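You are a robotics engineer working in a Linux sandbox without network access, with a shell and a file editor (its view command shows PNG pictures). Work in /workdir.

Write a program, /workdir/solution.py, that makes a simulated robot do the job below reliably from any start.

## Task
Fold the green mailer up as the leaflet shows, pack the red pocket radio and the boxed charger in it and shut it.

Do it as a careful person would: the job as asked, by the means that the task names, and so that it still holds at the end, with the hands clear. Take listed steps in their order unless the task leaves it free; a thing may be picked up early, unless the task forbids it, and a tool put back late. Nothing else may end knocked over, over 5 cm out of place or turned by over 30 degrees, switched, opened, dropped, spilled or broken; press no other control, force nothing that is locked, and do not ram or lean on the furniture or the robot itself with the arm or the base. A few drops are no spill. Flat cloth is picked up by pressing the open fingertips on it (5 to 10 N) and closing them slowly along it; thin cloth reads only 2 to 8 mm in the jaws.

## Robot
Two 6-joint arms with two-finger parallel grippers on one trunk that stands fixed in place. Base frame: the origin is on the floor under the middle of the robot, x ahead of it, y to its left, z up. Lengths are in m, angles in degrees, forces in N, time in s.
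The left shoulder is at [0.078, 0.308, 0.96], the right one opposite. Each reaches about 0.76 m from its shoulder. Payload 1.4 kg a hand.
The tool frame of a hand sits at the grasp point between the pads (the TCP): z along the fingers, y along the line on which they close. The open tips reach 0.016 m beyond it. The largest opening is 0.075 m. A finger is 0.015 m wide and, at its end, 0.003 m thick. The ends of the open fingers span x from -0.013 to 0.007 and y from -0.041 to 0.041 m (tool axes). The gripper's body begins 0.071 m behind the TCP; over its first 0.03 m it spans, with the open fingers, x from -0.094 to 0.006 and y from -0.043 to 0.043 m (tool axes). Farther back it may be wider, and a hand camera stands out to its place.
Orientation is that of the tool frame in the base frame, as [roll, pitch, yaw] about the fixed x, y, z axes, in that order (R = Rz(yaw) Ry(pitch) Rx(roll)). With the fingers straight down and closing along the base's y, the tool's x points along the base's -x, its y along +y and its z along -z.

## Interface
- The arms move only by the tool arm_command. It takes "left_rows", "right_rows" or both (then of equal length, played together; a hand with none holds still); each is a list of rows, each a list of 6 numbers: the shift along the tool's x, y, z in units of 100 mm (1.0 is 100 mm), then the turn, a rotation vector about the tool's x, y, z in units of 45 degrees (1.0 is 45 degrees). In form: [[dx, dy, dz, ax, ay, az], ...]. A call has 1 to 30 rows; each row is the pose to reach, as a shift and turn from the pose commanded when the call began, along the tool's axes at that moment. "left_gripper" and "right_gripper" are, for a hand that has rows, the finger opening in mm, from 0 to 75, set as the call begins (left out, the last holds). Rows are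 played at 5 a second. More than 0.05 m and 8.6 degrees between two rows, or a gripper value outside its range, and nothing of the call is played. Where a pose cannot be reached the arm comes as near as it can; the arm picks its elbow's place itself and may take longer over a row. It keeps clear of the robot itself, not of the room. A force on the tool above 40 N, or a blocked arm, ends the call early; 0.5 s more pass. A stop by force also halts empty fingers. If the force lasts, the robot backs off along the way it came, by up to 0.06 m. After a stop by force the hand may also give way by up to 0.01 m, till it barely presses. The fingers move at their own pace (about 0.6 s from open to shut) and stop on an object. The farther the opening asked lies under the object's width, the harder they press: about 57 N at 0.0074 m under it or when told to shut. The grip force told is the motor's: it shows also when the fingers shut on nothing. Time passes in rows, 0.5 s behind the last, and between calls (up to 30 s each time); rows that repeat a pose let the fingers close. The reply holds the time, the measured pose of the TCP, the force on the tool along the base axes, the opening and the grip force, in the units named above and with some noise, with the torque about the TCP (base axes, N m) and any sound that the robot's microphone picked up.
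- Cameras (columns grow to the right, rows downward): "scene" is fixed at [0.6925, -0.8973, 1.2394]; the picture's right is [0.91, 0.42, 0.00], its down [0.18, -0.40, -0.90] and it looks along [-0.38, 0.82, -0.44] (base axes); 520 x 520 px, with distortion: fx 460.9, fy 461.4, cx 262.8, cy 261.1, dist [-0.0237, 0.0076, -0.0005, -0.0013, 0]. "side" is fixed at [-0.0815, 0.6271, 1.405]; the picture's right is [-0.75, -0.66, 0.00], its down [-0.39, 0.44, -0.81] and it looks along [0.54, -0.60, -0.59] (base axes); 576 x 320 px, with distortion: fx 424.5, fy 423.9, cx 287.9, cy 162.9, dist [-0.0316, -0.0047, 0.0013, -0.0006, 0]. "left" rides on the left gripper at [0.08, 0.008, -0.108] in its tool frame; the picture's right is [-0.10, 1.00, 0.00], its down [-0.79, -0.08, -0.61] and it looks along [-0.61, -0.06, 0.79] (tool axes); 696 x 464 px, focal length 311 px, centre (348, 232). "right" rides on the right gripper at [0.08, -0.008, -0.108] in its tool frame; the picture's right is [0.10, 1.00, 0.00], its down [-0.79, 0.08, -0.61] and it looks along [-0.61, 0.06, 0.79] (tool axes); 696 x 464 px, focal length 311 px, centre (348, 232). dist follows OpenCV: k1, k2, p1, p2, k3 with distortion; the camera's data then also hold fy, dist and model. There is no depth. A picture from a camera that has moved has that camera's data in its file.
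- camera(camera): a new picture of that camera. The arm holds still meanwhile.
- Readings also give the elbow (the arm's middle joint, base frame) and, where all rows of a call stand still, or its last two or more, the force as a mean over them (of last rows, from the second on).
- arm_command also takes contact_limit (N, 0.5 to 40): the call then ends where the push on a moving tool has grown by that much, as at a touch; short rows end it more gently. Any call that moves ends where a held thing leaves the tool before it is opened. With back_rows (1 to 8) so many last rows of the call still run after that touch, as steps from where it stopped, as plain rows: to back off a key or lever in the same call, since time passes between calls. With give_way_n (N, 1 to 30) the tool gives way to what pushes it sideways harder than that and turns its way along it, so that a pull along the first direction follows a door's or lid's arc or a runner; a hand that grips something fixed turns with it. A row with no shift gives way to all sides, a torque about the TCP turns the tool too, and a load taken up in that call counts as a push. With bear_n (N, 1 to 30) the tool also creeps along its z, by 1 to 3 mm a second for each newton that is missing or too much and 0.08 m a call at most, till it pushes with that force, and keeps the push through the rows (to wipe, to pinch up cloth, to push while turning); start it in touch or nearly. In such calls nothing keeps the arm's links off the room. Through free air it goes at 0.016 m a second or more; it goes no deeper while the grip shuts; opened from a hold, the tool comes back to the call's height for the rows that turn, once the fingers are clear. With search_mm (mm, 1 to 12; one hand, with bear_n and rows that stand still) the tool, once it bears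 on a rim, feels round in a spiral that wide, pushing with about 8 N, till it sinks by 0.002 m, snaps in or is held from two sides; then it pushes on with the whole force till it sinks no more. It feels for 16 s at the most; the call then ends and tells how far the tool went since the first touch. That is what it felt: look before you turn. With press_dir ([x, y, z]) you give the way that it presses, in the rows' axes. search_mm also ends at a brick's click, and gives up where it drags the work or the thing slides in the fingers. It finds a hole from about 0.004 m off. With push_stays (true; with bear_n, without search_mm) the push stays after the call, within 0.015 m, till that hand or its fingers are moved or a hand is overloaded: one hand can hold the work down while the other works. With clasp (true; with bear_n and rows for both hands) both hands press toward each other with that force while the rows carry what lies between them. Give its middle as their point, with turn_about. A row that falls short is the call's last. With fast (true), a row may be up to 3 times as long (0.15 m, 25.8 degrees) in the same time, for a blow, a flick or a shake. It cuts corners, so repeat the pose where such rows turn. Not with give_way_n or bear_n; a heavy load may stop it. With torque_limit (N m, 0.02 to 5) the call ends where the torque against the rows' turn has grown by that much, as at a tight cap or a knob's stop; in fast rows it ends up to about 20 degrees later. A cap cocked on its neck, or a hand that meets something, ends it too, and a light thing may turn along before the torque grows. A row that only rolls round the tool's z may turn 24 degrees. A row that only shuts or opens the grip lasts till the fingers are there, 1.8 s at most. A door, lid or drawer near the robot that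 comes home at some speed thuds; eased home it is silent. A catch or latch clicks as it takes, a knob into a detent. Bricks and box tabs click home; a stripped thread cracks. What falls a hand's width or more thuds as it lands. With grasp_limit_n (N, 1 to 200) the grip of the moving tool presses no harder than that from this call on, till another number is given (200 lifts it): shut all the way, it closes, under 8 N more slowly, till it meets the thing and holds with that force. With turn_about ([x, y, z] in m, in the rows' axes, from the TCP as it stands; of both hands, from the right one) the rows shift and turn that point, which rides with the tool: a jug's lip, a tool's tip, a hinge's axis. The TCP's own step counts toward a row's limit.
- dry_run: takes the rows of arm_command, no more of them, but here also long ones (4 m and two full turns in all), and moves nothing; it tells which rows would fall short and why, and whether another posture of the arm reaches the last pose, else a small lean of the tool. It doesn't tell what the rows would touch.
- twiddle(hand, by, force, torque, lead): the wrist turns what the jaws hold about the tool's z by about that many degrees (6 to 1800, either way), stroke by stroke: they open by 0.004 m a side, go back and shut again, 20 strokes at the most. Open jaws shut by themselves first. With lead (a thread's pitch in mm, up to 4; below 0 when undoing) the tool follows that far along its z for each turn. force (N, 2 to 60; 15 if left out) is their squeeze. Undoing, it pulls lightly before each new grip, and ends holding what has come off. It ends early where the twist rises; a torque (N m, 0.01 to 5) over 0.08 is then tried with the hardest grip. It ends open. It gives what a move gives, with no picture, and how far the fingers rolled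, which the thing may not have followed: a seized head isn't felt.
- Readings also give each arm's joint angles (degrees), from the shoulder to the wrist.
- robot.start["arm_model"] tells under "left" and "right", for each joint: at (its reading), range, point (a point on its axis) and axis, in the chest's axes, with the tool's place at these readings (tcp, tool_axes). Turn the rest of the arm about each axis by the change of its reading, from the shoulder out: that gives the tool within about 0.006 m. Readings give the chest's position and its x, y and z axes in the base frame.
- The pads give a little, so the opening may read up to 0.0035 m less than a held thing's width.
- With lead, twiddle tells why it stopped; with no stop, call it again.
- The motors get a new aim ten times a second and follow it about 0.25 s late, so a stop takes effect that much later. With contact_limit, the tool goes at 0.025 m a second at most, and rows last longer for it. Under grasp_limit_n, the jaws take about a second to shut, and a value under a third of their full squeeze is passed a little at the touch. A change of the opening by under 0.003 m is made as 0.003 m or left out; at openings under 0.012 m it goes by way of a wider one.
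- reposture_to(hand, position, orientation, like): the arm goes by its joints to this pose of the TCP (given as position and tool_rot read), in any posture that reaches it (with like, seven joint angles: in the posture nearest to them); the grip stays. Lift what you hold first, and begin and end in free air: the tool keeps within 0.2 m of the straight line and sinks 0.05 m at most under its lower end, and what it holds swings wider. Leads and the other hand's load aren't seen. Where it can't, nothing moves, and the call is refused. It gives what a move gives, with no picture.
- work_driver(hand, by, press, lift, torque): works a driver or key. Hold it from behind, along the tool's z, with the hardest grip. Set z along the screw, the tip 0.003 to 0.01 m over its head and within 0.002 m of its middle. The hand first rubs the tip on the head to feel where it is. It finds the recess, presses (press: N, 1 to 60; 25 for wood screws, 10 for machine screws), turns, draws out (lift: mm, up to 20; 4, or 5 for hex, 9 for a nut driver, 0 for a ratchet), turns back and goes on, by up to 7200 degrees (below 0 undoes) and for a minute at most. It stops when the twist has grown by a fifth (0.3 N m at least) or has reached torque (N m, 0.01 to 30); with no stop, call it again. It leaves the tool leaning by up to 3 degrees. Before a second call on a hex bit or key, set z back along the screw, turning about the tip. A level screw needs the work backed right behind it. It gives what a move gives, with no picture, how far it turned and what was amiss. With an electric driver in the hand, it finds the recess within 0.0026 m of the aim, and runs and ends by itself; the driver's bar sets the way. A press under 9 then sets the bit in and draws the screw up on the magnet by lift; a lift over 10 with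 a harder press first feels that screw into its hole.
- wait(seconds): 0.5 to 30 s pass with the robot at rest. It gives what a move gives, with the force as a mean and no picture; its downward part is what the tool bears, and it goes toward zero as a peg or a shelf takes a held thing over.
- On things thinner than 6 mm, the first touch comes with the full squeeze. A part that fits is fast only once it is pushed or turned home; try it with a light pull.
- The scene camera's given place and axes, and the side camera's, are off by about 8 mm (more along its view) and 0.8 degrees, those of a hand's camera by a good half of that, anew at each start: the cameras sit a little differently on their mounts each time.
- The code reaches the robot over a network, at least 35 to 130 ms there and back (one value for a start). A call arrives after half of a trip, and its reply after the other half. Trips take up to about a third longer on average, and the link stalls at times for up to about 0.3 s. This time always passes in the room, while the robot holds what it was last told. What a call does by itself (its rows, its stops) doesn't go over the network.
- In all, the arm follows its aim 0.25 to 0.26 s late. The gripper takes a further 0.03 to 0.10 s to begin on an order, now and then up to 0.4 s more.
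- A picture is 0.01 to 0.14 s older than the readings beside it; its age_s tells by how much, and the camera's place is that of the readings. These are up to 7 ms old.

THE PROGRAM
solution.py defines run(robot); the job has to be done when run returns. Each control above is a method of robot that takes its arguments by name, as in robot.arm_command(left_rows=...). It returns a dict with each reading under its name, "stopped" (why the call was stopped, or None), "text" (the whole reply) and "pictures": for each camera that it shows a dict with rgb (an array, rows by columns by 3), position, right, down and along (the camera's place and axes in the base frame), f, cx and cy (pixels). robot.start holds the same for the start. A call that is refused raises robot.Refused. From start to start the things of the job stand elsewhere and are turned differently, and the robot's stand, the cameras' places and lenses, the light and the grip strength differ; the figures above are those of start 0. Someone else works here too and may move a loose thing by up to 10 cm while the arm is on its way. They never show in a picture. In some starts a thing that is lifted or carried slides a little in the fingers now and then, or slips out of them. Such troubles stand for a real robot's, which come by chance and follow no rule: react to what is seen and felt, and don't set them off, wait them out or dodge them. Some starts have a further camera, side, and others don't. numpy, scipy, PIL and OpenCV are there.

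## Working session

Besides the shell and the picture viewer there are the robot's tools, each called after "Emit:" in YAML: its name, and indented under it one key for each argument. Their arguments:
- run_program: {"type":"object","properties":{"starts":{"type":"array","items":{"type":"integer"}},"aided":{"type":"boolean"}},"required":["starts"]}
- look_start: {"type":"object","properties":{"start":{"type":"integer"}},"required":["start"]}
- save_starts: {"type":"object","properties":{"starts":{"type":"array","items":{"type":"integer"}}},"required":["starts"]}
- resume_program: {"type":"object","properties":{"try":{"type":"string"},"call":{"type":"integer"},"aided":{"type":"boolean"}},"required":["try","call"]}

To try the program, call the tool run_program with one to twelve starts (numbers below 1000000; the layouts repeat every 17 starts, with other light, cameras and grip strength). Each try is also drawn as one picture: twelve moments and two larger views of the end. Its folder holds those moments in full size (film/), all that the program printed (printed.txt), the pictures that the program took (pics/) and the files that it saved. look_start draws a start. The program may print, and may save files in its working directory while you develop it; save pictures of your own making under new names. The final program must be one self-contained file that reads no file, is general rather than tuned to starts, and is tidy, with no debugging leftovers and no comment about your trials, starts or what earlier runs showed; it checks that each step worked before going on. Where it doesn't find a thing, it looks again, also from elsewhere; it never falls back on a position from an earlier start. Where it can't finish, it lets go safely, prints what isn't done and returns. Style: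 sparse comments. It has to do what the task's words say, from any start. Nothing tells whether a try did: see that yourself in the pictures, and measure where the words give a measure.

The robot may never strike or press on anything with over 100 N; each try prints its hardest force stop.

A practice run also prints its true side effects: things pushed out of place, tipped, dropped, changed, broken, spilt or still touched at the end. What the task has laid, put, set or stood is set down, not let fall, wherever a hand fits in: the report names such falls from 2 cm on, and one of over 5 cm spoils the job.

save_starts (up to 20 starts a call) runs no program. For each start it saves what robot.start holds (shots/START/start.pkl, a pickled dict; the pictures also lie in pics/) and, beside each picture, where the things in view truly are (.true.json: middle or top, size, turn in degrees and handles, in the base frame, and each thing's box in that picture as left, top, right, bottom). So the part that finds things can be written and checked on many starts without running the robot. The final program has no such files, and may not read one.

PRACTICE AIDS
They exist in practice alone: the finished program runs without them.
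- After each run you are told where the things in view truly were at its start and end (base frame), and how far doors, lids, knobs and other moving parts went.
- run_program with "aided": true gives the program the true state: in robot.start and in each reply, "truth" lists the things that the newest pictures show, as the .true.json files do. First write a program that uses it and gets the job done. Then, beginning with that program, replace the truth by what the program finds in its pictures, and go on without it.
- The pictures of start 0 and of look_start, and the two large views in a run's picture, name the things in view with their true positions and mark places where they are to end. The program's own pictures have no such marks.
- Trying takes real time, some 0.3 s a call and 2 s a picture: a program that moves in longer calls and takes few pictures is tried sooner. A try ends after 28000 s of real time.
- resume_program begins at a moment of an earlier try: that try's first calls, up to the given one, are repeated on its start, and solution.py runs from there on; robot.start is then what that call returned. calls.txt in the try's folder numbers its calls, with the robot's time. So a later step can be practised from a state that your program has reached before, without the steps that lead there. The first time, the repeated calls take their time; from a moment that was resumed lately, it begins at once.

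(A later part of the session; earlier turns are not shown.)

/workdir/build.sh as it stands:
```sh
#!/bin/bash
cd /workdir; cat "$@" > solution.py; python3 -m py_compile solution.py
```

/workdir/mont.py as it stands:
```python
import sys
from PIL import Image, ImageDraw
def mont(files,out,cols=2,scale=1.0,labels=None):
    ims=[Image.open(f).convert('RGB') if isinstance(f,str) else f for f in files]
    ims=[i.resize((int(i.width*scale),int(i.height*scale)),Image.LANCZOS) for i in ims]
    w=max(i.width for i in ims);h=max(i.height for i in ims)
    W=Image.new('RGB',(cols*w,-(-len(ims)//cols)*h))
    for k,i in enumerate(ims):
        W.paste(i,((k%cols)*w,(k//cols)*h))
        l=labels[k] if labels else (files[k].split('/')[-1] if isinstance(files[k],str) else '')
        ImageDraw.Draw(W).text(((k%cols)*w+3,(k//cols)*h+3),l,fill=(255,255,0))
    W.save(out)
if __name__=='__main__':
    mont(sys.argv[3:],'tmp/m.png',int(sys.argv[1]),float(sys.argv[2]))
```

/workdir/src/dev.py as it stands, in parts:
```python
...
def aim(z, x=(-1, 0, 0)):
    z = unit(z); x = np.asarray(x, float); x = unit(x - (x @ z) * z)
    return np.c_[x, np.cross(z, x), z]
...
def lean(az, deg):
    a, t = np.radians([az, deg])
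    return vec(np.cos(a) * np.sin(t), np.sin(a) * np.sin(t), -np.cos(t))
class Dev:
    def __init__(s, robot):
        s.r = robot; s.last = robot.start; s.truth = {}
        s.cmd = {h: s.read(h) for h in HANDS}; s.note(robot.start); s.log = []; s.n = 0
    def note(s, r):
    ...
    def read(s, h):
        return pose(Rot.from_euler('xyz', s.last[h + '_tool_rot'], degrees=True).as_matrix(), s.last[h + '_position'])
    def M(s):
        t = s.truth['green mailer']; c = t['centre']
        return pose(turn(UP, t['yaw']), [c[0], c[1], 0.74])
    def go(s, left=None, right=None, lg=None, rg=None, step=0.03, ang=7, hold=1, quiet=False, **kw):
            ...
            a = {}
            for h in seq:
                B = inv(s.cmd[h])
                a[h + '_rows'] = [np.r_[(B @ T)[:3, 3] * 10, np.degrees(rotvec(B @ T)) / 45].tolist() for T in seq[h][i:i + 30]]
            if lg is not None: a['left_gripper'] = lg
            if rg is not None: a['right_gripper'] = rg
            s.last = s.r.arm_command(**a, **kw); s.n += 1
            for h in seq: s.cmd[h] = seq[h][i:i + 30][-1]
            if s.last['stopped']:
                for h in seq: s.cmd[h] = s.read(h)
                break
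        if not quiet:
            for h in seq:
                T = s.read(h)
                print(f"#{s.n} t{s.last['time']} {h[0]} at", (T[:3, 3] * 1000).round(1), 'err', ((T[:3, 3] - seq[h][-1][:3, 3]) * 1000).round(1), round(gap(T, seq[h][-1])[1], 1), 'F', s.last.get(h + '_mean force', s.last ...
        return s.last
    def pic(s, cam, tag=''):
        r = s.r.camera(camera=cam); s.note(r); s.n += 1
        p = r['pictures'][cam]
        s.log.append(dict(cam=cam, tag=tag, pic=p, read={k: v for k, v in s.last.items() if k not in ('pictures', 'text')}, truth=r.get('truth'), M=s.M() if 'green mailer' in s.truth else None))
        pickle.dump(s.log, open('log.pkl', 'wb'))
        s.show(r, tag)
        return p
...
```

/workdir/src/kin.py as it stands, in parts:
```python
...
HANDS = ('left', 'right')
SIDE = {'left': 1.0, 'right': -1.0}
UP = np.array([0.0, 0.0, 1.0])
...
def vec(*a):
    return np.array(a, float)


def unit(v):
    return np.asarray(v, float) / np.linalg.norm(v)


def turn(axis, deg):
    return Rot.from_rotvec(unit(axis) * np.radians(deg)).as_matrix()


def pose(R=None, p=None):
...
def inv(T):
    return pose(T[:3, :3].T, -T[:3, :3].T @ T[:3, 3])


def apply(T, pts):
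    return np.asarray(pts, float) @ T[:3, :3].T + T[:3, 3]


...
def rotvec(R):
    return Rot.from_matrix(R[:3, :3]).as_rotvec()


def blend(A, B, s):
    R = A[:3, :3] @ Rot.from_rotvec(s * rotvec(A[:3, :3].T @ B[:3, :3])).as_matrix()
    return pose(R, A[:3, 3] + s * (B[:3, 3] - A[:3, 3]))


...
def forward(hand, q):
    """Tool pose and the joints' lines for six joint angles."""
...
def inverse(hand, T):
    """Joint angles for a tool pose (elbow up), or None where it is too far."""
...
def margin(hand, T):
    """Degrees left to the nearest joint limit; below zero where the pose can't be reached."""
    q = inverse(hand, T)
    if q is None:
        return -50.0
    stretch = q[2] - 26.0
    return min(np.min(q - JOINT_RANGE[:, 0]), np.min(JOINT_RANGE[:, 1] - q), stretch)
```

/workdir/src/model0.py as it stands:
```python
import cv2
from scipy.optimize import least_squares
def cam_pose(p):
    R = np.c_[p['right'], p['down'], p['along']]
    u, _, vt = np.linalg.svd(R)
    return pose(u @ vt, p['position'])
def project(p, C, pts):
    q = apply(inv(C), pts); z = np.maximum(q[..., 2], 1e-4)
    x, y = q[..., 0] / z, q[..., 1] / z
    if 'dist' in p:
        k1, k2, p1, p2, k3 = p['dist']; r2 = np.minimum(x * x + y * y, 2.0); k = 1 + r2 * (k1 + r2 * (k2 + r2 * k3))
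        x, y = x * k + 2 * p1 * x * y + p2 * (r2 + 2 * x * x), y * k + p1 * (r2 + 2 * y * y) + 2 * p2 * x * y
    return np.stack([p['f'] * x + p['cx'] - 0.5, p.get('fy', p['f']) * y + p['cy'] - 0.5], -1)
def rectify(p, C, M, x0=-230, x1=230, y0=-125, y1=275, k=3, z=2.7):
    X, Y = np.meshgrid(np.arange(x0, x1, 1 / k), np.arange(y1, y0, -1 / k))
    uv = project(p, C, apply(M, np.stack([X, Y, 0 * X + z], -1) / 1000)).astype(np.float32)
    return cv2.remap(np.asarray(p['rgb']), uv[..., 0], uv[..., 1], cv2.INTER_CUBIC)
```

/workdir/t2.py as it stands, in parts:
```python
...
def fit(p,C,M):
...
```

View /workdir/tmp/m.png

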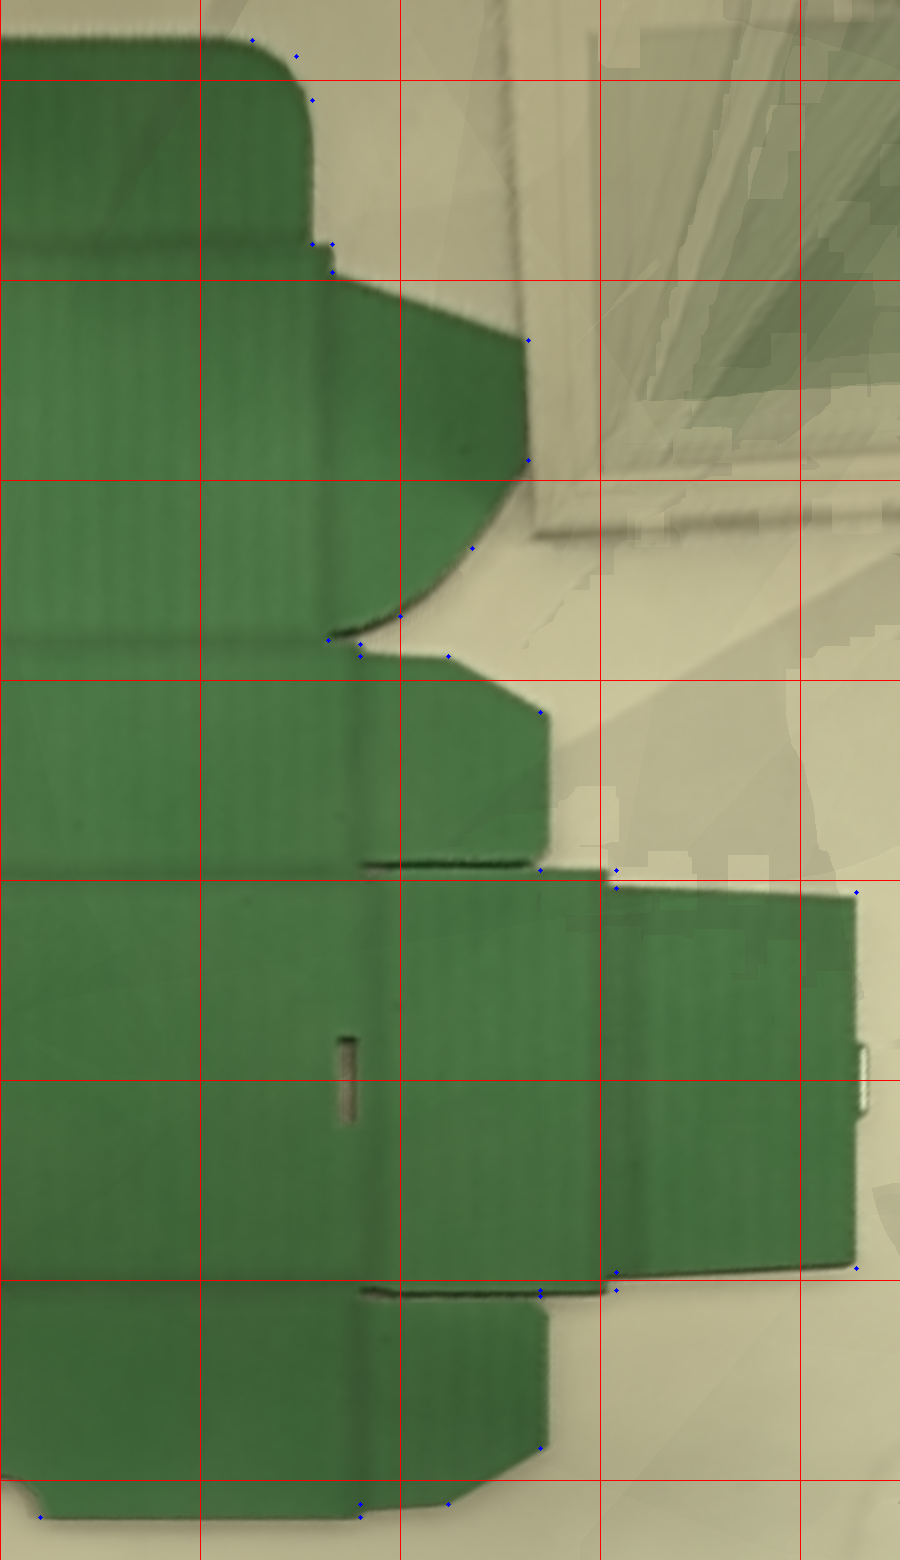

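```bash
cd /workdir; cat > src/e2.py <<'EOF'
def run(robot):
    d = Dev(robot); M = d.M(); rng = np.random.default_rng(1)
    d.go(left=pose(aim(lean(0,0)), (0.26,0.40,0.93)), lg=75, rg=75, right=pose(aim(lean(0,0)), (0.26,-0.40,0.93)), quiet=True)
    for h in HANDS:
        s = SIDE[h]; n = 0
        while n < 22:
            p = M[:3,3] + vec(rng.uniform(-0.16,0.06), s*rng.uniform(-0.05,0.2), rng.uniform(0.06,0.18))
            T = pose(aim(lean(s*rng.uniform(-130,40), rng.uniform(0,45)), turn(UP,s*rng.uniform(-120,30))@vec(-1,0,0)), p)
            cam = apply(T, vec(.08,0,-.108)); look = T[:3,:3]@unit(vec(-.61,0,.79))
            if look@unit(M[:3,3]-cam) < 0.9 or cam[0]<0.2: continue
            if min(margin(h, blend(d.cmd[h],T,k/6)) for k in range(1,7)) < 3: continue
            d.go(**{h: T, h[0]+'g': [75,0,40][n%3]}, hold=3, quiet=True); d.pic(h); n += 1
        d.go(**{h: pose(aim(lean(0,0)), (0.26,0.40*s,0.93))}, quiet=True)
EOF
sed -i 's/^        s.show(r, tag)/        if tag: s.show(r, tag)/' src/dev.py
./build.sh src/kin.py src/dev.py src/e2.py
```

```text
(no output)
```

Emit:
run_program:
  starts: [3,2]
  aided: true

```text
start 3: the program ran to its end; ended at 132 s after 91 calls; force stops 0; side effects: none; picture: runs/004_start3/film.png
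truly, at the start (base frame, m): green mailer middle [0.428, 0.02, 0.741], turned -82.0 degrees; red pocket radio middle [0.429, -0.362, 0.749], turned 87.0 degrees; green mailer inside top [0.432, 0.02, 0.743], turned -82.0 degrees; boxed charger middle [0.352, 0.433, 0.748], turned -139.0 degrees; green mailer right front ear middle [0.365, -0.103, 0.741], turned to -0.0 degrees (shut 90.0, open 0.0); green mailer front wall middle [0.348, 0.008, 0.741], turned to 0.0 degrees (shut 90.0, open 0.0); green mailer right outer wall middle [0.445, -0.102, 0.741], turned to -0.0 degrees (shut 90.0, open 0.0); green mailer right wall top middle [0.449, -0.134, 0.741], turned to -0.0 degrees (shut 90.0, open 0.0); green mailer right inner wall middle [0.454, -0.165, 0.741], turned to -0.0 degrees (shut 90.0, open 0.0); green mailer left front ear middle [0.333, 0.12, 0.741], turned to -0.0 degrees (shut 90.0, open 0.0); green mailer left inner wall middle [0.401, 0.204, 0.741], turned to -0.0 degrees (shut 90.0, open 0.0); green mailer left wall top middle [0.406, 0.173, 0.741], turned to -0.0 degrees (shut 90.0, open 0.0); green mailer left outer wall middle [0.41, 0.141, 0.741], turned to -0.0 degrees (shut 90.0, open 0.0); green mailer right back ear middle [0.522, -0.08, 0.741], turned to 0.0 degrees (shut 90.0, open 0.0); green mailer back wall middle [0.507, 0.031, 0.741], turned to -0.0 degrees (shut 90.0, open 0.0); green mailer left back ear middle [0.49, 0.142, 0.741], turned to 0.0 degrees (shut 90.0, open 0.0)
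truly, at the end (base frame, m): green mailer middle [0.428, 0.02, 0.741], turned -82.0 degrees; red pocket radio middle [0.429, -0.362, 0.749], turned 87.0 degrees; green mailer inside top [0.432, 0.02, 0.743], turned -82.0 degrees; boxed charger middle [0.352, 0.433, 0.748], turned -139.0 degrees; green mailer left inner wall middle [0.401, 0.204, 0.741], turned to -0.0 degrees (shut 90.0, open 0.0); green mailer left wall top middle [0.406, 0.173, 0.741], turned to -0.0 degrees (shut 90.0, open 0.0); green mailer left front ear middle [0.333, 0.12, 0.741], turned to -0.0 degrees (shut 90.0, open 0.0); green mailer left outer wall middle [0.41, 0.141, 0.741], turned to -0.0 degrees (shut 90.0, open 0.0); green mailer right inner wall middle [0.454, -0.165, 0.741], turned to -0.0 degrees (shut 90.0, open 0.0); green mailer right front ear middle [0.365, -0.103, 0.741], turned to -0.0 degrees (shut 90.0, open 0.0); leaflet middle [0.622, 0.389, 0.873], turned -86.0 degrees; green mailer right wall top middle [0.449, -0.134, 0.741], turned to -0.0 degrees (shut 90.0, open 0.0); green mailer left back ear middle [0.49, 0.142, 0.741], turned to 0.0 degrees (shut 90.0, open 0.0); green mailer right outer wall middle [0.445, -0.102, 0.741], turned to -0.0 degrees (shut 90.0, open 0.0); green mailer front wall middle [0.348, 0.008, 0.741], turned to 0.0 degrees (shut 90.0, open 0.0); green mailer left lid wing middle [0.571, 0.144, 0.741], turned to 0.0 degrees (shut 90.0, open 0.0)
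truly, parts that move: green mailer right front ear turns from 90 (shut) to 0 (open) degrees: -0 at the start, -0 to -0 on the way, -0 at the end; green mailer front wall turns from 90 (shut) to 0 (open) degrees: 0 at the start, 0 to 0 on the way, 0 at the end; green mailer right outer wall turns from 90 (shut) to 0 (open) degrees: -0 at the start, -0 to -0 on the way, -0 at the end; green mailer right wall top turns from 90 (shut) to 0 (open) degrees: -0 at the start, -0 to -0 on the way, -0 at the end; green mailer right inner wall turns from 90 (shut) to 0 (open) degrees: -0 at the start, -0 to -0 on the way, -0 at the end; green mailer left front ear turns from 90 (shut) to 0 (open) degrees: -0 at the start, -0 to -0 on the way, -0 at the end; green mailer left inner wall turns from 90 (shut) to 0 (open) degrees: -0 at the start, -0 to -0 on the way, -0 at the end; green mailer left wall top turns from 90 (shut) to 0 (open) degrees: -0 at the start, -0 to -0 on the way, -0 at the end

start 2: the program ran to its end; ended at 134 s after 91 calls; force stops 0; side effects: none; picture: runs/004_start2/film.png
truly, at the start (base frame, m): green mailer middle [0.351, -0.083, 0.741], turned -95.0 degrees; red pocket radio middle [0.433, -0.367, 0.749], turned -132.0 degrees; green mailer inside top [0.355, -0.084, 0.743], turned -95.0 degrees; boxed charger middle [0.308, 0.205, 0.748], turned 44.0 degrees; green mailer left front ear middle [0.282, 0.035, 0.741], turned to -0.0 degrees (shut 90.0, open 0.0); green mailer right inner wall middle [0.335, -0.269, 0.741], turned to -0.0 degrees (shut 90.0, open 0.0); green mailer right wall top middle [0.338, -0.238, 0.741], turned to -0.0 degrees (shut 90.0, open 0.0); green mailer left outer wall middle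 [0.362, 0.039, 0.741], turned to -0.0 degrees (shut 90.0, open 0.0); green mailer left wall top middle [0.364, 0.071, 0.741], turned to -0.0 degrees (shut 90.0, open 0.0); green mailer right outer wall middle [0.34, -0.206, 0.741], turned to -0.0 degrees (shut 90.0, open 0.0); green mailer left inner wall middle [0.367, 0.102, 0.741], turned to -0.0 degrees (shut 90.0, open 0.0); green mailer right back ear middle [0.42, -0.202, 0.741], turned to 0.0 degrees (shut 90.0, open 0.0); green mailer front wall middle [0.271, -0.077, 0.741], turned to 0.0 degrees (shut 90.0, open 0.0); green mailer right front ear middle [0.263, -0.189, 0.741], turned to -0.0 degrees (shut 90.0, open 0.0); green mailer right lid wing middle [0.501, -0.2, 0.741], turned to 0.0 degrees (shut 90.0, open 0.0); green mailer left back ear middle [0.439, 0.022, 0.741], turned to 0.0 degrees (shut 90.0, open 0.0)
truly, at the end (base frame, m): green mailer middle [0.351, -0.083, 0.741], turned -95.0 degrees; red pocket radio middle [0.433, -0.367, 0.749], turned -132.0 degrees; green mailer inside top [0.355, -0.084, 0.743], turned -95.0 degrees; boxed charger middle [0.308, 0.205, 0.748], turned 44.0 degrees; green mailer right inner wall middle [0.335, -0.269, 0.741], turned to -0.0 degrees (shut 90.0, open 0.0); green mailer right wall top middle [0.338, -0.238, 0.741], turned to -0.0 degrees (shut 90.0, open 0.0); green mailer right outer wall middle [0.34, -0.206, 0.741], turned to -0.0 degrees (shut 90.0, open 0.0); green mailer right front ear middle [0.263, -0.189, 0.741], turned to -0.0 degrees (shut 90.0, open 0.0); green mailer right back ear middle [0.42, -0.202, 0.741], turned to 0.0 degrees (shut 90.0, open 0.0); leaflet middle [0.582, 0.316, 0.873], turned -90.0 degrees; green mailer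 left inner wall middle [0.367, 0.102, 0.741], turned to -0.0 degrees (shut 90.0, open 0.0); green mailer right lid wing middle [0.501, -0.2, 0.741], turned to 0.0 degrees (shut 90.0, open 0.0); green mailer front wall middle [0.271, -0.077, 0.741], turned to 0.0 degrees (shut 90.0, open 0.0); green mailer left wall top middle [0.364, 0.071, 0.741], turned to -0.0 degrees (shut 90.0, open 0.0); green mailer back wall middle [0.431, -0.09, 0.741], turned to -0.0 degrees (shut 90.0, open 0.0); green mailer left front ear middle [0.282, 0.035, 0.741], turned to -0.0 degrees (shut 90.0, open 0.0)
truly, parts that move: green mailer left front ear turns from 90 (shut) to 0 (open) degrees: -0 at the start, -0 to -0 on the way, -0 at the end; green mailer right inner wall turns from 90 (shut) to 0 (open) degrees: -0 at the start, -0 to -0 on the way, -0 at the end; green mailer right wall top turns from 90 (shut) to 0 (open) degrees: -0 at the start, -0 to -0 on the way, -0 at the end; green mailer left outer wall turns from 90 (shut) to 0 (open) degrees: -0 at the start, -0 to -0 on the way, -0 at the end; green mailer left wall top turns from 90 (shut) to 0 (open) degrees: -0 at the start, -0 to -0 on the way, -0 at the end; green mailer right outer wall turns from 90 (shut) to 0 (open) degrees: -0 at the start, -0 to -0 on the way, -0 at the end; green mailer left inner wall turns from 90 (shut) to 0 (open) degrees: -0 at the start, -0 to -0 on the way, -0 at the end; green mailer right back ear turns from 90 (shut) to 0 (open) degrees: 0 at the start, 0 to 0 on the way, 0 at the end
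```

```bash
cd /workdir; sed -i 's/^half=.*/half=[(10.5,-109.4),(90,-109.4),(90,-107),(112,-106),(137.3,-91.5),(137.3,-58.5),(137.3,-52.5),(151.8,-52.5),(151.8,-48.7),(214,-45.8),(214,45.8),(151.8,48.7),(151.8,52.5),(137.3,52.5),(137.3,91.5),(112,106),(90,107),(90,109),(82,111.5),(100,117),(118,134.5),(131.5,152),(131.5,185),(83,201.5),(83,209),(78,209),(78,240),(72,255),(58,260.3)]/' t2.py
cat > t3.py <<'EOF'
from t2 import *
out={}
for run in ('004_start3','004_start2'):
  L=pickle.load(open(f'runs/{run}/log.pkl','rb'))
  for e in L:
    h=e['cam'];p=e['pic'];C0=cam_pose(p);C,n,er=fit(p,C0,e['M'])
    T=pose(Rot.from_euler('xyz',e['read'][h+'_tool_rot'],degrees=True).as_matrix(),e['read'][h+'_position'])
    out.setdefault((run,h),[]).append((T,C0,C,n,er,np.delete(e['read'][h+'_joint angles'],2)))
pickle.dump(out,open('tmp/cal.pkl','wb'))
EOF
python3 t3.py; cat > t4.py <<'EOF'
exec(open('src/kin.py').read())
import pickle
from scipy.optimize import least_squares
np.set_printoptions(suppress=True,precision=2,linewidth=200)
out=pickle.load(open('tmp/cal.pkl','rb'))
def se3(x): return pose(Rot.from_rotvec(np.radians(x[:3])).as_matrix(),x[3:]/1000)
def torques(h,q):
    T,lines=forward(h,q)
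    ms=[(0.8,(lines[1][0]+lines[2][0])/2,1),(0.4,lines[2][0],1),(0.6,(lines[2][0]+lines[3][0])/2,2),(0.4,lines[3][0],2),(0.4,lines[4][0],3),(0.9,apply(T,vec(-0.04,0,-0.09)),5)]
    return np.array([sum(np.cross(p-lines[j][0],[0,0,-9.8*m])@lines[j][1] for m,p,k in ms if k>=j) for j in range(6)])
for key,rows in out.items():
    h=key[1]
    rows=[r for r in rows if r[3]>130 and r[4]<0.5]
    X=inv(rows[0][0])@rows[0][1]
    Q=[inverse(h,r[0]) for r in rows];TQ=[torques(h,q) for q in Q]
    print(key,len(rows),np.std([(inv(r[0])@r[1])[:3,3]*1000 for r in rows],0))
    for mode in range(3):
        def res(x,pr=True):
            o=[]
            for r,q,tq in zip(rows,Q,TQ):
                dq=x[:6].copy()
                if mode>=1: dq+=x[18:24]*tq
                if mode>=2: dq+=x[24:30]*np.tanh(tq/0.1)
                T=se3(x[12:18])@forward(h,q+dq)[0]
                T2=r[2]@inv(se3(x[6:12]))@inv(X)
                o+=[(T2[:3,3]-T[:3,3])*1000,np.degrees(rotvec(T2@inv(T)))*3]
            o=np.concatenate(o)
            return np.r_[o,x[:6]/3,x[6:9]/.5,x[9:12]/4,x[12:15]/.3,x[15:18]/1,x[18:24]/1,x[24:30]/.5] if pr else o
        r=least_squares(res,np.zeros(30),loss='soft_l1');e=res(r.x,False).reshape(-1,6)/[1,1,1,3,3,3]
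        print(mode,'rms',np.sqrt((e**2).mean(0)),'dq',r.x[:6],'cam',r.x[6:12],'base',r.x[12:18],*([] if mode<1 else ['sag',r.x[18:24]]),*([] if mode<2 else ['play',r.x[24:]]))
print(np.array(TQ).mean(0),np.array(TQ).std(0))
EOF
python3 t4.py
```

```text
('004_start3', 'left') 21 [0.29 0.35 0.25]
0 rms [0.75 0.79 0.7  0.13 0.17 0.12] dq [-1.48 -0.01  0.4   3.48  1.47  4.45] cam [-0.17 -0.04 -0.06 -1.14  2.32  3.79] base [-0.06  0.25 -1.83  1.91  4.35 -0.6 ]
1 rms [0.56 0.71 0.68 0.11 0.11 0.13] dq [-1.7  -0.49  0.06  3.48  1.5   4.45] cam [-0.15 -0.05 -0.07 -1.31  1.66  4.52] base [-0.13  0.2  -2.05  1.98  3.26 -0.42] sag [0.   0.04 0.07 0.58 0.37 0.04]
2 rms [0.55 0.68 0.67 0.11 0.11 0.13] dq [-1.71 -0.49  0.08  3.49  1.5   4.48] cam [-0.15 -0.05 -0.07 -1.33  1.57  4.6 ] base [-0.13  0.19 -2.09  2.01  3.55 -0.43] sag [0.   0.04 0.06 0.53 0.08 0.03] play [ 0.   -0.01  0.    0.06  0.08  0.07]
('004_start3', 'right') 22 [0.29 0.35 0.19]
0 rms [0.24 0.42 0.58 0.16 0.11 0.13] dq [-0.91  0.62 -0.18 -0.1  -2.06  0.09] cam [ 0.39 -0.37 -0.24 -0.27 -2.01 -0.86] base [ 0.09 -0.19  0.11  0.36 -0.59 -0.29]
1 rms [0.23 0.4  0.55 0.14 0.09 0.13] dq [-0.98  0.49 -0.07 -0.06 -2.06  0.09] cam [ 0.42 -0.36 -0.23 -0.3  -2.44 -0.29] base [ 0.1  -0.22  0.17  0.48 -0.53 -0.16] sag [ 0.    0.01 -0.03  0.21  0.46  0.02]
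2 rms [0.22 0.39 0.54 0.14 0.1  0.13] dq [-1.    0.43 -0.03 -0.14 -2.04  0.08] cam [ 0.42 -0.35 -0.22 -0.28 -2.47 -0.25] base [ 0.1  -0.22  0.18  0.49 -0.47 -0.16] sag [-0.    0.01 -0.03  0.12  0.1   0.02] play [-0.    0.01 -0.    0.13  0.1   0.04]
('004_start2', 'left') 21 [0.14 0.36 0.23]
0 rms [0.6  0.5  0.81 0.14 0.12 0.16] dq [-0.98  0.31  0.73 -1.71 -1.62 -2.43] cam [-0.58  0.02  0.24 -4.61  1.07  3.1 ] base [-0.03 -0.43 -0.33  0.82  1.06  0.37]
1 rms [0.51 0.48 0.55 0.12 0.14 0.16] dq [-0.99 -0.67  1.09 -1.56 -1.62 -2.43] cam [-0.54  0.02  0.24 -4.82  0.42  3.92] base [-0.04 -0.39 -0.33  0.75  0.61 -0.23] sag [ 0.    0.07 -0.06  0.42  0.31  0.07]
2 rms [0.54 0.43 0.55 0.12 0.13 0.16] dq [-0.98 -0.65  1.05 -1.54 -1.65 -2.44] cam [-0.54  0.04  0.26 -4.77  0.37  3.89] base [-0.04 -0.39 -0.31  0.72  0.59 -0.29] sag [-0.    0.07 -0.07  0.3   0.62  0.05] play [-0.   -0.02  0.03  0.1  -0.1   0.12]
('004_start2', 'right') 22 [0.21 0.17 0.21]
0 rms [0.52 0.7  0.5  0.18 0.22 0.15] dq [-0.31  0.41  0.11 -2.44 -1.35 -0.3 ] cam [-0.2   0.31  0.05  5.1  -0.23 -0.43] base [ 0.08 -0.56 -0.06 -0.08 -0.28  0.18]
1 rms [0.35 0.59 0.45 0.18 0.13 0.15] dq [-0.48 -0.08 -0.07 -2.34 -1.49 -0.39] cam [-0.11  0.32  0.06  5.03 -1.12  0.51] base [ 0.06 -0.6  -0.    0.05 -0.28  0.48] sag [0.   0.05 0.03 0.58 0.45 0.19]
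2 rms [0.24 0.59 0.42 0.16 0.11 0.15] dq [-0.48 -0.04 -0.1  -2.3  -1.43 -0.38] cam [-0.17  0.33  0.07  5.04 -1.11  0.53] base [ 0.07 -0.59  0.    0.04 -0.15  0.45] sag [-0.    0.05  0.03  0.27 -0.05  0.12] play [ 0.   -0.   -0.    0.14  0.14  0.37]
[ 0.    5.26  4.51  0.23  0.09 -0.  ] [0.   2.53 0.55 0.36 0.2  0.01]
```

```bash
cd /workdir
cat > src/dev2.py <<'EOF'
def se3(x): return pose(Rot.from_rotvec(np.radians(x[:3])).as_matrix(), np.asarray(x[3:]) / 1000)
CAL = {3: {'left': ([-1.7,-0.49,0.06,3.48,1.5,4.45],[-0.13,0.2,-2.05,1.98,3.26,-0.42],[0,.04,.07,.58,.37,.04]),
           'right': ([-0.98,0.49,-0.07,-0.06,-2.06,0.09],[0.1,-0.22,0.17,0.48,-0.53,-0.16],[0,.01,-.03,.21,.46,.02])},
       2: {'left': ([-0.99,-0.67,1.09,-1.56,-1.62,-2.43],[-0.04,-0.39,-0.33,0.75,0.61,-0.23],[0,.07,-.06,.42,.31,.07]),
           'right': ([-0.48,-0.08,-0.07,-2.34,-1.49,-0.39],[0.06,-0.6,0,0.05,-0.28,0.48],[0,.05,.03,.58,.45,.19])}}
def torques(h,q):
    T,lines=forward(h,q)
    ms=[(0.8,(lines[1][0]+lines[2][0])/2,1),(0.4,lines[2][0],1),(0.6,(lines[2][0]+lines[3][0])/2,2),(0.4,lines[3][0],2),(0.4,lines[4][0],3),(0.9,apply(T,vec(-0.04,0,-0.09)),5)]
    return np.array([sum(np.cross(p-lines[j][0],[0,0,-9.8*m])@lines[j][1] for m,p,k in ms if k>=j) for j in range(6)])
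class Cal(Dev):
    """works in true coordinates"""
    def __init__(s, robot, start):
        s.cal = CAL[start]; super().__init__(robot); s.want = {h: s.true(h) for h in HANDS}
    def to_true(s, h, T):
        dq, b, sag = s.cal[h]; q = inverse(h, T)
        return se3(b) @ forward(h, q + dq + sag * torques(h, q))[0]
    def to_cmd(s, h, T):
        dq, b, sag = s.cal[h]; q = inverse(h, inv(se3(b)) @ T)
        if q is None: raise ValueError(f'too far {h} {T[:3,3]}')
        return forward(h, q - dq - sag * torques(h, q))[0]
    def true(s, h): return s.to_true(h, s.read(h))
    def mv(s, left=None, right=None, **kw):
        a = {}
        for h, p in (('left', left), ('right', right)):
            if p is not None:
                p = [p] if isinstance(p, np.ndarray) else list(p)
                a[h] = [s.to_cmd(h, T) for T in p]
        quiet = kw.pop('quiet', False)
        r = s.go(**a, **kw, quiet=True)
        for h in a: s.want[h] = s.to_true(h, s.cmd[h])
        if not quiet:
            for h in a or HANDS:
                Mi = inv(s.M0); pt = s.pt[h]
                p = apply(Mi @ s.true(h), pt) * 1000; w = apply(Mi @ s.want[h], pt) * 1000
                F = Mi[:3, :3] @ np.array(r.get(h + '_mean force', r[h + '_force']))
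                print(f"#{s.n} {h[0]}", p.round(1), 'lag', (w - p).round(1), 'F', F.round(1), 'w', round(r[h + '_grip_width'] * 1000, 1), (r['stopped'] or '')[:60], *[l for l in r['text'].split('\n') if 'sound' in l or 'hear' in l])
        return r
    pt = {h: vec(-0.003, 0, 0.016) for h in HANDS}
    def at(s, h, R, x, y, z):
        """R in mailer frame, point in mm"""
        R = s.M0[:3, :3] @ R
        return pose(R, apply(s.M0, vec(x, y, z) / 1000) - R @ s.pt[h])
EOF
cat > src/e3.py <<'EOF'
def run(robot):
    d = Cal(robot, 3); d.M0 = d.M()
    Rl = aim(lean(20,25), (0,-1,0))
    d.mv(left=d.at('left',Rl,-40,0,80), right=pose(aim(lean(0,0)), (0.35,-0.3,0.9)), lg=0, rg=40)
    d.mv(left=d.at('left',Rl,-40,0,10)); d.mv(left=d.at('left',Rl,-40,0,-15), hold=3)
    d.pt['right'] = vec(-0.003,-0.0215,0.016)
    for tilt, push, press in ((55,20,2),(30,20,2),(0,20,0)):
        print('tilt',tilt)
        Rr = aim(lean(180,tilt), (0,-1,0))
        d.mv(right=d.at('right',Rr,228,-25,25),quiet=True)
        d.mv(right=d.at('right',Rr,228,-25,4), hold=3)
        d.mv(right=d.at('right',Rr,228,-25,-press), hold=3)
        d.mv(right=d.at('right',Rr,214,-25,-press), hold=3,step=0.004)
        d.mv(right=d.at('right',Rr,214-push,-25,-press), hold=3,step=0.004)
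        d.pic('right','pushed')
        d.mv(right=d.at('right',Rr,214-push,-25,8), hold=3,step=0.003)
        d.pic('right','up8')
        d.mv(right=d.at('right',Rr,214-push,-25,20), hold=3,step=0.003)
        d.pic('right','up20')
        d.mv(right=d.at('right',Rr,235,-25,25), hold=3,quiet=True)
        d.pic('right','off')
EOF
./build.sh src/kin.py src/dev.py src/dev2.py src/e3.py
```

```text
(no output)
```

Emit:
run_program:
  starts: [3]
  aided: true

```text
start 3: the program ran to its end; ended at 49 s after 39 calls; force stops 0; side effects: order box is still touched; picture: runs/005_start3/film.png
truly, at the start (base frame, m): green mailer middle [0.428, 0.02, 0.741], turned -82.0 degrees; red pocket radio middle [0.429, -0.362, 0.749], turned 87.0 degrees; green mailer inside top [0.432, 0.02, 0.743], turned -82.0 degrees; boxed charger middle [0.352, 0.433, 0.748], turned -139.0 degrees; green mailer right front ear middle [0.365, -0.103, 0.741], turned to -0.0 degrees (shut 90.0, open 0.0); green mailer front wall middle [0.348, 0.008, 0.741], turned to 0.0 degrees (shut 90.0, open 0.0); green mailer right outer wall middle [0.445, -0.102, 0.741], turned to -0.0 degrees (shut 90.0, open 0.0); green mailer right wall top middle [0.449, -0.134, 0.741], turned to -0.0 degrees (shut 90.0, open 0.0); green mailer right inner wall middle [0.454, -0.165, 0.741], turned to -0.0 degrees (shut 90.0, open 0.0); green mailer left front ear middle [0.333, 0.12, 0.741], turned to -0.0 degrees (shut 90.0, open 0.0); green mailer left inner wall middle [0.401, 0.204, 0.741], turned to -0.0 degrees (shut 90.0, open 0.0); green mailer left wall top middle [0.406, 0.173, 0.741], turned to -0.0 degrees (shut 90.0, open 0.0); green mailer left outer wall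 middle [0.41, 0.141, 0.741], turned to -0.0 degrees (shut 90.0, open 0.0); green mailer right back ear middle [0.522, -0.08, 0.741], turned to 0.0 degrees (shut 90.0, open 0.0); green mailer back wall middle [0.507, 0.031, 0.741], turned to -0.0 degrees (shut 90.0, open 0.0); green mailer left back ear middle [0.49, 0.142, 0.741], turned to 0.0 degrees (shut 90.0, open 0.0)
truly, at the end (base frame, m): green mailer middle [0.432, 0.016, 0.741], turned -83.0 degrees; red pocket radio middle [0.429, -0.362, 0.749], turned 87.0 degrees; green mailer inside top [0.436, 0.017, 0.743], turned -83.0 degrees; boxed charger middle [0.352, 0.433, 0.748], turned -139.0 degrees; green mailer right inner wall middle [0.455, -0.169, 0.742], turned to 0.0 degrees (shut 90.0, open 0.0); green mailer right wall top middle [0.451, -0.137, 0.742], turned to -0.0 degrees (shut 90.0, open 0.0); green mailer left outer wall middle [0.417, 0.138, 0.742], turned to 0.0 degrees (shut 90.0, open 0.0); green mailer front wall middle [0.353, 0.007, 0.742], turned to 0.0 degrees (shut 90.0, open 0.0); green mailer back wall middle [0.512, 0.026, 0.741], turned to -0.0 degrees (shut 90.0, open 0.0); green mailer right outer wall middle [0.447, -0.105, 0.742], turned to 0.0 degrees (shut 90.0, open 0.0); green mailer left front ear middle [0.34, 0.118, 0.742], turned to 0.0 degrees (shut 90.0, open 0.0); green mailer left back ear middle [0.497, 0.138, 0.742], turned to 0.0 degrees (shut 90.0, open 0.0); green mailer left wall top middle [0.413, 0.17, 0.742], turned to -0.0 degrees (shut 90.0, open 0.0); green mailer right front ear middle [0.368, -0.105, 0.742], turned to 0.0 degrees (shut 90.0, open 0.0); green mailer left inner wall middle [0.41, 0.201, 0.742], turned to -0.0 degrees (shut 90.0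, open 0.0); green mailer right back ear middle [0.525, -0.085, 0.742], turned to 0.0 degrees (shut 90.0, open 0.0)
truly, parts that move: green mailer right front ear turns from 90 (shut) to 0 (open) degrees: -0 at the start, -0 to -0 on the way, 0 at the end; green mailer front wall turns from 90 (shut) to 0 (open) degrees: 0 at the start, 0 to 0 on the way, 0 at the end; green mailer right outer wall turns from 90 (shut) to 0 (open) degrees: -0 at the start, -0 to 3.2 on the way, 0 at the end; green mailer right wall top turns from 90 (shut) to 0 (open) degrees: -0 at the start, -0 to 2.8 on the way, -0 at the end; green mailer right inner wall turns from 90 (shut) to 0 (open) degrees: -0 at the start, -0 to 2.5 on the way, 0 at the end; green mailer left front ear turns from 90 (shut) to 0 (open) degrees: -0 at the start, -0 to -0 on the way, 0 at the end; green mailer left inner wall turns from 90 (shut) to 0 (open) degrees: -0 at the start, -0 to -0 on the way, -0 at the end; green mailer left wall top turns from 90 (shut) to 0 (open) degrees: -0 at the start, -0 to -0 on the way, -0 at the end
#1 l [-42.6   2.4  81.4] lag [ 2.5 -2.6 -1.5] F [-0.7 -1.5 -0.2] w 0.0 
#1 r [ 304.2 -119.6  144. ] lag [ 2.2  0.8 -0. ] F [-0.5 -1.2  1.1] w 40.0 
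#2 l [-40.8   1.1  12.4] lag [ 0.6 -1.4 -2.5] F [0.1 0.3 0.1] w 0.0 
#3 l [-33.7   5.3   3.4] lag [ -6.5  -5.5 -18.5] F [-3.7 -2.5  8.4] w 0.0 
tilt 55
#5 r [229.4 -25.8   4.8] lag [-1.4  0.8 -0.7] F [-0.7 -1.4  1.2] w 40.0 
#6 r [228.8 -25.6  -0.9] lag [-0.8  0.6 -1. ] F [ 0.3 -0.9  1.6] w 39.8 
#7 r [219.8 -23.9  -0.6] lag [-5.8 -1.1 -1.4] F [3.3 1.8 0.1] w 40.0 
#8 r [214.5 -17.   -0.5] lag [-20.6  -8.   -1.5] F [8.3 1.9 2.4] w 40.0 
    pushed M[0.432, 0.017, 0.741] y-83.0 t0
#10 r [214.5 -20.3  -0.1] lag [-20.5  -4.7   8.1] F [ 6.4  0.6 -0.7] w 40.3 
    up8 M[0.432, 0.017, 0.741] y-83.0 t0
#12 r [196.4 -27.3  14.2] lag [-2.4  2.3  5.9] F [ 0.6  2.2 -1.3] w 40.0 
    up20 M[0.432, 0.017, 0.741] y-83.0 t0
    off M[0.432, 0.017, 0.741] y-83.0 t0
tilt 30
#17 r [227.7 -25.7   6. ] lag [ 0.2  0.7 -2. ] F [0.3 0.6 0.3] w 40.0 
#18 r [227.5 -26.    0.5] lag [ 0.5  1.  -2.5] F [ 0.3 -0.1  0.4] w 40.0 
#19 r [217.2 -25.7  -1.1] lag [-3.2  0.7 -0.8] F [ 1.8  2.2 -0.1] w 40.0 
#20 r [215.7 -25.   -1.4] lag [-21.8   0.   -0.6] F [6.  0.7 2.6] w 40.3 
    pushed M[0.432, 0.017, 0.741] y-83.0 t0
#22 r [215.5 -25.3   0.8] lag [-21.6   0.3   7.2] F [ 5.5  2.  -1. ] w 40.3 
    up8 M[0.432, 0.017, 0.741] y-83.0 t0 row=0.8
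#24 r [215.1 -25.4  11.3] lag [-21.1   0.3   8.7] F [ 4.3 -0.6 -1.1] w 40.3 
    up20 M[0.432, 0.017, 0.741] y-83.0 t0 riw=2.5 rwt=2.8 row=3.2
    off M[0.432, 0.017, 0.741] y-83.0 t0 riw=1.1 rwt=1.0
tilt 0
#29 r [227.5 -23.6   5.7] lag [ 0.4 -1.4 -1.7] F [0.3 0.3 0.8] w 40.0 
#30 r [227.2 -24.2   1.7] lag [ 0.7 -0.8 -1.7] F [ 0.5 -1.9  0.7] w 40.0 
#31 r [217.8 -23.2   1.2] lag [-3.8 -1.8 -1.2] F [ 1.2 -0.5  0.2] w 40.0 
#32 r [194.6 -24.1   1.7] lag [-0.7 -0.9 -1.7] F [0.3 0.1 0. ] w 40.0 
    pushed M[0.432, 0.017, 0.741] y-83.0 t0
#34 r [195.  -26.5   4. ] lag [-1.   1.5  4. ] F [-0.1  1.  -1.1] w 40.0 
    up8 M[0.432, 0.017, 0.741] y-83.0 t0
#36 r [193.7 -26.3  16.1] lag [0.3 1.3 3.9] F [ 0.  -0.1 -0.9] w 40.0 
    up20 M[0.432, 0.017, 0.741] y-83.0 t0
    off M[0.432, 0.016, 0.741] y-83.0 t0
```

```bash
cd /workdir; python3 - <<'EOF'
s=open('src/dev.py').read()
s=s.replace("""            if s.last['stopped']:
""","""            s.jl.append(({h: s.cmd[h] for h in HANDS}, {k: v for k, v in s.last.items() if k not in ('pictures', 'text', 'truth')})); pickle.dump(s.jl, open('jl.pkl', 'wb'))
            if s.last['stopped']:
""").replace("s.log = [];","s.log = []; s.jl = [];")
open('src/dev.py','w').write(s)
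EOF
cat > src/e4.py <<'EOF'
def run(robot):
    d = Cal(robot, 3); d.M0 = d.M()
    Rl = aim(lean(20,25), (0,-1,0))
    d.mv(left=d.at('left',Rl,-60,30,80), right=pose(aim(lean(0,0)), (0.35,-0.3,0.9)), lg=0, rg=30, quiet=True)
    d.mv(left=d.at('left',Rl,-60,30,10), quiet=True); d.mv(left=d.at('left',Rl,-66,25,-15), hold=3)
    d.pt['right'] = vec(-0.003,0.0165,0.016)
    Rr = aim(lean(90,30), (1,0,0))
    d.pt['right'][1] *= 1 if (Rr@vec(0,1,0))[1] < 0 else -1
    X = 40
    def arc(a, r): return d.at('right',Rr,X,-51.4-r*np.cos(np.radians(a)),1+r*np.sin(np.radians(a)))
    d.mv(right=d.at('right',Rr,X,-120,35),quiet=True)
    d.mv(right=d.at('right',Rr,X,-120,-3), hold=3)
    d.mv(right=d.at('right',Rr,X,-92,-3), hold=3,step=0.004)
    for a in (15,30,45):
        d.mv(right=arc(a,42), hold=3,step=0.003); d.pic('right',f'arc{a}')
    d.mv(right=arc(40,75), hold=3); d.pic('right','off')
    d.r.wait(seconds=10); d.pic('right','10s')
    for top in (60,90,110,130):
        d.mv(right=[arc(20,75),arc(3,70),arc(3,45)],quiet=True)
        d.mv(right=[arc(a,45) for a in np.arange(10,top+1,10)],hold=3); d.pic('right',f'arc{top}')
        d.mv(right=[arc(a,45) for a in np.arange(top,9,-10)]+[arc(5,70)],hold=3,quiet=True); d.pic('right',f'off')
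        d.r.wait(seconds=10); d.pic('right','10s')
    d.r.wait(seconds=30); d.pic('right','40s'); d.pic('scene','40s')
EOF
./build.sh src/kin.py src/dev.py src/dev2.py src/e4.py
```

```text
(no output)
```

Emit:
run_program:
  starts: [3]
  aided: true

```text
start 3: the program ran to its end; ended at 137 s after 47 calls; force stops 0; side effects: order box is still touched; picture: runs/006_start3/film.png
truly, at the start (base frame, m): green mailer middle [0.428, 0.02, 0.741], turned -82.0 degrees; red pocket radio middle [0.429, -0.362, 0.749], turned 87.0 degrees; green mailer inside top [0.432, 0.02, 0.743], turned -82.0 degrees; boxed charger middle [0.352, 0.433, 0.748], turned -139.0 degrees; green mailer right front ear middle [0.365, -0.103, 0.741], turned to -0.0 degrees (shut 90.0, open 0.0); green mailer front wall middle [0.348, 0.008, 0.741], turned to 0.0 degrees (shut 90.0, open 0.0); green mailer right outer wall middle [0.445, -0.102, 0.741], turned to -0.0 degrees (shut 90.0, open 0.0); green mailer right wall top middle [0.449, -0.134, 0.741], turned to -0.0 degrees (shut 90.0, open 0.0); green mailer right inner wall middle [0.454, -0.165, 0.741], turned to -0.0 degrees (shut 90.0, open 0.0); green mailer left front ear middle [0.333, 0.12, 0.741], turned to -0.0 degrees (shut 90.0, open 0.0); green mailer left inner wall middle [0.401, 0.204, 0.741], turned to -0.0 degrees (shut 90.0, open 0.0); green mailer left wall top middle [0.406, 0.173, 0.741], turned to -0.0 degrees (shut 90.0, open 0.0); green mailer left outer wall middle [0.41, 0.141, 0.741], turned to -0.0 degrees (shut 90.0, open 0.0); green mailer right back ear middle [0.522, -0.08, 0.741], turned to 0.0 degrees (shut 90.0, open 0.0); green mailer back wall middle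 [0.507, 0.031, 0.741], turned to -0.0 degrees (shut 90.0, open 0.0); green mailer left back ear middle [0.49, 0.142, 0.741], turned to 0.0 degrees (shut 90.0, open 0.0)
truly, at the end (base frame, m): green mailer middle [0.43, 0.017, 0.741], turned -82.0 degrees; green mailer inside top [0.434, 0.018, 0.743], turned -82.0 degrees; boxed charger middle [0.352, 0.433, 0.748], turned -139.0 degrees; green mailer front wall middle [0.351, 0.006, 0.742], turned to -0.0 degrees (shut 90.0, open 0.0); green mailer left outer wall middle [0.413, 0.139, 0.741], turned to 0.0 degrees (shut 90.0, open 0.0); green mailer left back ear middle [0.493, 0.14, 0.742], turned to 0.0 degrees (shut 90.0, open 0.0); green mailer right front ear middle [0.368, -0.105, 0.742], turned to 0.0 degrees (shut 90.0, open 0.0); green mailer back wall middle [0.51, 0.029, 0.741], turned to 0.0 degrees (shut 90.0, open 0.0); green mailer left wall top middle [0.408, 0.171, 0.742], turned to -0.0 degrees (shut 90.0, open 0.0); green mailer left front ear middle [0.336, 0.117, 0.742], turned to 0.0 degrees (shut 90.0, open 0.0); green mailer left inner wall middle [0.404, 0.202, 0.741], turned to 0.0 degrees (shut 90.0, open 0.0); green mailer left lid wing middle [0.574, 0.142, 0.742], turned to 0.0 degrees (shut 90.0, open 0.0); green mailer right outer wall middle [0.448, -0.104, 0.742], turned to -0.0 degrees (shut 90.0, open 0.0); green mailer lid middle [0.588, 0.04, 0.741], turned to -0.0 degrees (shut 90.0, open 0.0); green mailer right wall top middle [0.453, -0.136, 0.741], turned to -0.0 degrees (shut 90.0, open 0.0); green mailer right back ear middle [0.525, -0.083, 0.742], turned to 0.0 degrees (shut 90.0, open 0.0)
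truly, parts that move: green mailer right front ear turns from 90 (shut) to 0 (open) degrees: -0 at the start, -0 to -0 on the way, 0 at the end; green mailer front wall turns from 90 (shut) to 0 (open) degrees: 0 at the start, 0 to 0 on the way, -0 at the end; green mailer right outer wall turns from 90 (shut) to 0 (open) degrees: -0 at the start, -0 to -0 on the way, -0 at the end; green mailer right wall top turns from 90 (shut) to 0 (open) degrees: -0 at the start, -0 to -0 on the way, -0 at the end; green mailer right inner wall turns from 90 (shut) to 0 (open) degrees: -0 at the start, -0 to -0 on the way, -0 at the end; green mailer left front ear turns from 90 (shut) to 0 (open) degrees: -0 at the start, -0 to -0 on the way, 0 at the end; green mailer left inner wall turns from 90 (shut) to 0 (open) degrees: -0 at the start, -0 to -0 on the way, 0 at the end; green mailer left wall top turns from 90 (shut) to 0 (open) degrees: -0 at the start, -0 to -0 on the way, -0 at the end
#3 l [-58.3  30.2   3. ] lag [ -7.9  -5.4 -18.1] F [-1.9 -1.5  7.8] w 0.0 
#5 r [  40.4 -119.7    0.2] lag [-0.4 -0.3 -3.2] F [ 1.9 -2.5  4.7] w 30.5 
#6 r [  41.7 -117.4   -0. ] lag [-1.7 25.4 -3. ] F [  1.5 -11.8  12. ] w 30.8 
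#7 r [ 40.3 -94.5   7.8] lag [-0.4  2.5  4.1] F [ 0.1  0.4 -1.4] w 30.5 
    arc15 M[0.43, 0.018, 0.741] y-82.0 t0
#9 r [ 39.2 -90.8  18.5] lag [0.8 3.  3.5] F [-0.4 -0.4 -1. ] w 30.5 
    arc30 M[0.43, 0.018, 0.741] y-82.0 t0
#11 r [ 40.9 -83.   26.7] lag [-0.9  1.9  4. ] F [ 0.3 -0.6 -1.1] w 30.5 
    arc45 M[0.43, 0.018, 0.741] y-82.0 t0
#13 r [  38.2 -106.5   48.1] lag [ 1.8 -2.4  1.1] F [-1.   1.5 -0.6] w 30.5 
    off M[0.43, 0.018, 0.741] y-82.0 t0
    10s M[0.43, 0.018, 0.741] y-82.0 t0
#17 r [ 41.5 -75.4  36.9] lag [-1.5  1.5  3. ] F [ 0.3 -0.5 -1.2] w 30.5 
    arc60 M[0.43, 0.018, 0.741] y-82.0 t0
    off M[0.43, 0.018, 0.741] y-82.0 t0
    10s M[0.43, 0.018, 0.741] y-82.0 t0
#23 r [ 40.7 -51.3  46.6] lag [-0.8 -0.1 -0.6] F [ 1.5 -2.1  0.4] w 30.5 
    arc90 M[0.43, 0.018, 0.741] y-82.0 t0
    off M[0.43, 0.018, 0.741] y-82.0 t0
    10s M[0.43, 0.018, 0.741] y-82.0 t0
#29 r [ 39.3 -36.7  43.5] lag [ 0.6  0.6 -0.2] F [ 2.1 -1.9  0.6] w 30.5 
    arc110 M[0.43, 0.018, 0.741] y-82.0 t0
    off M[0.43, 0.018, 0.741] y-82.0 t0
    10s M[0.43, 0.018, 0.741] y-82.0 t0
#35 r [ 41.  -23.5  35.7] lag [-1.   1.  -0.2] F [ 1.5 -2.   0.5] w 30.5 
    arc130 M[0.43, 0.018, 0.741] y-82.0 t0
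    off M[0.43, 0.018, 0.741] y-82.0 t0
    10s M[0.43, 0.018, 0.741] y-82.0 t0
    40s M[0.43, 0.017, 0.741] y-82.0 t0
    40s M[0.43, 0.017, 0.741] y-82.0 t0
```

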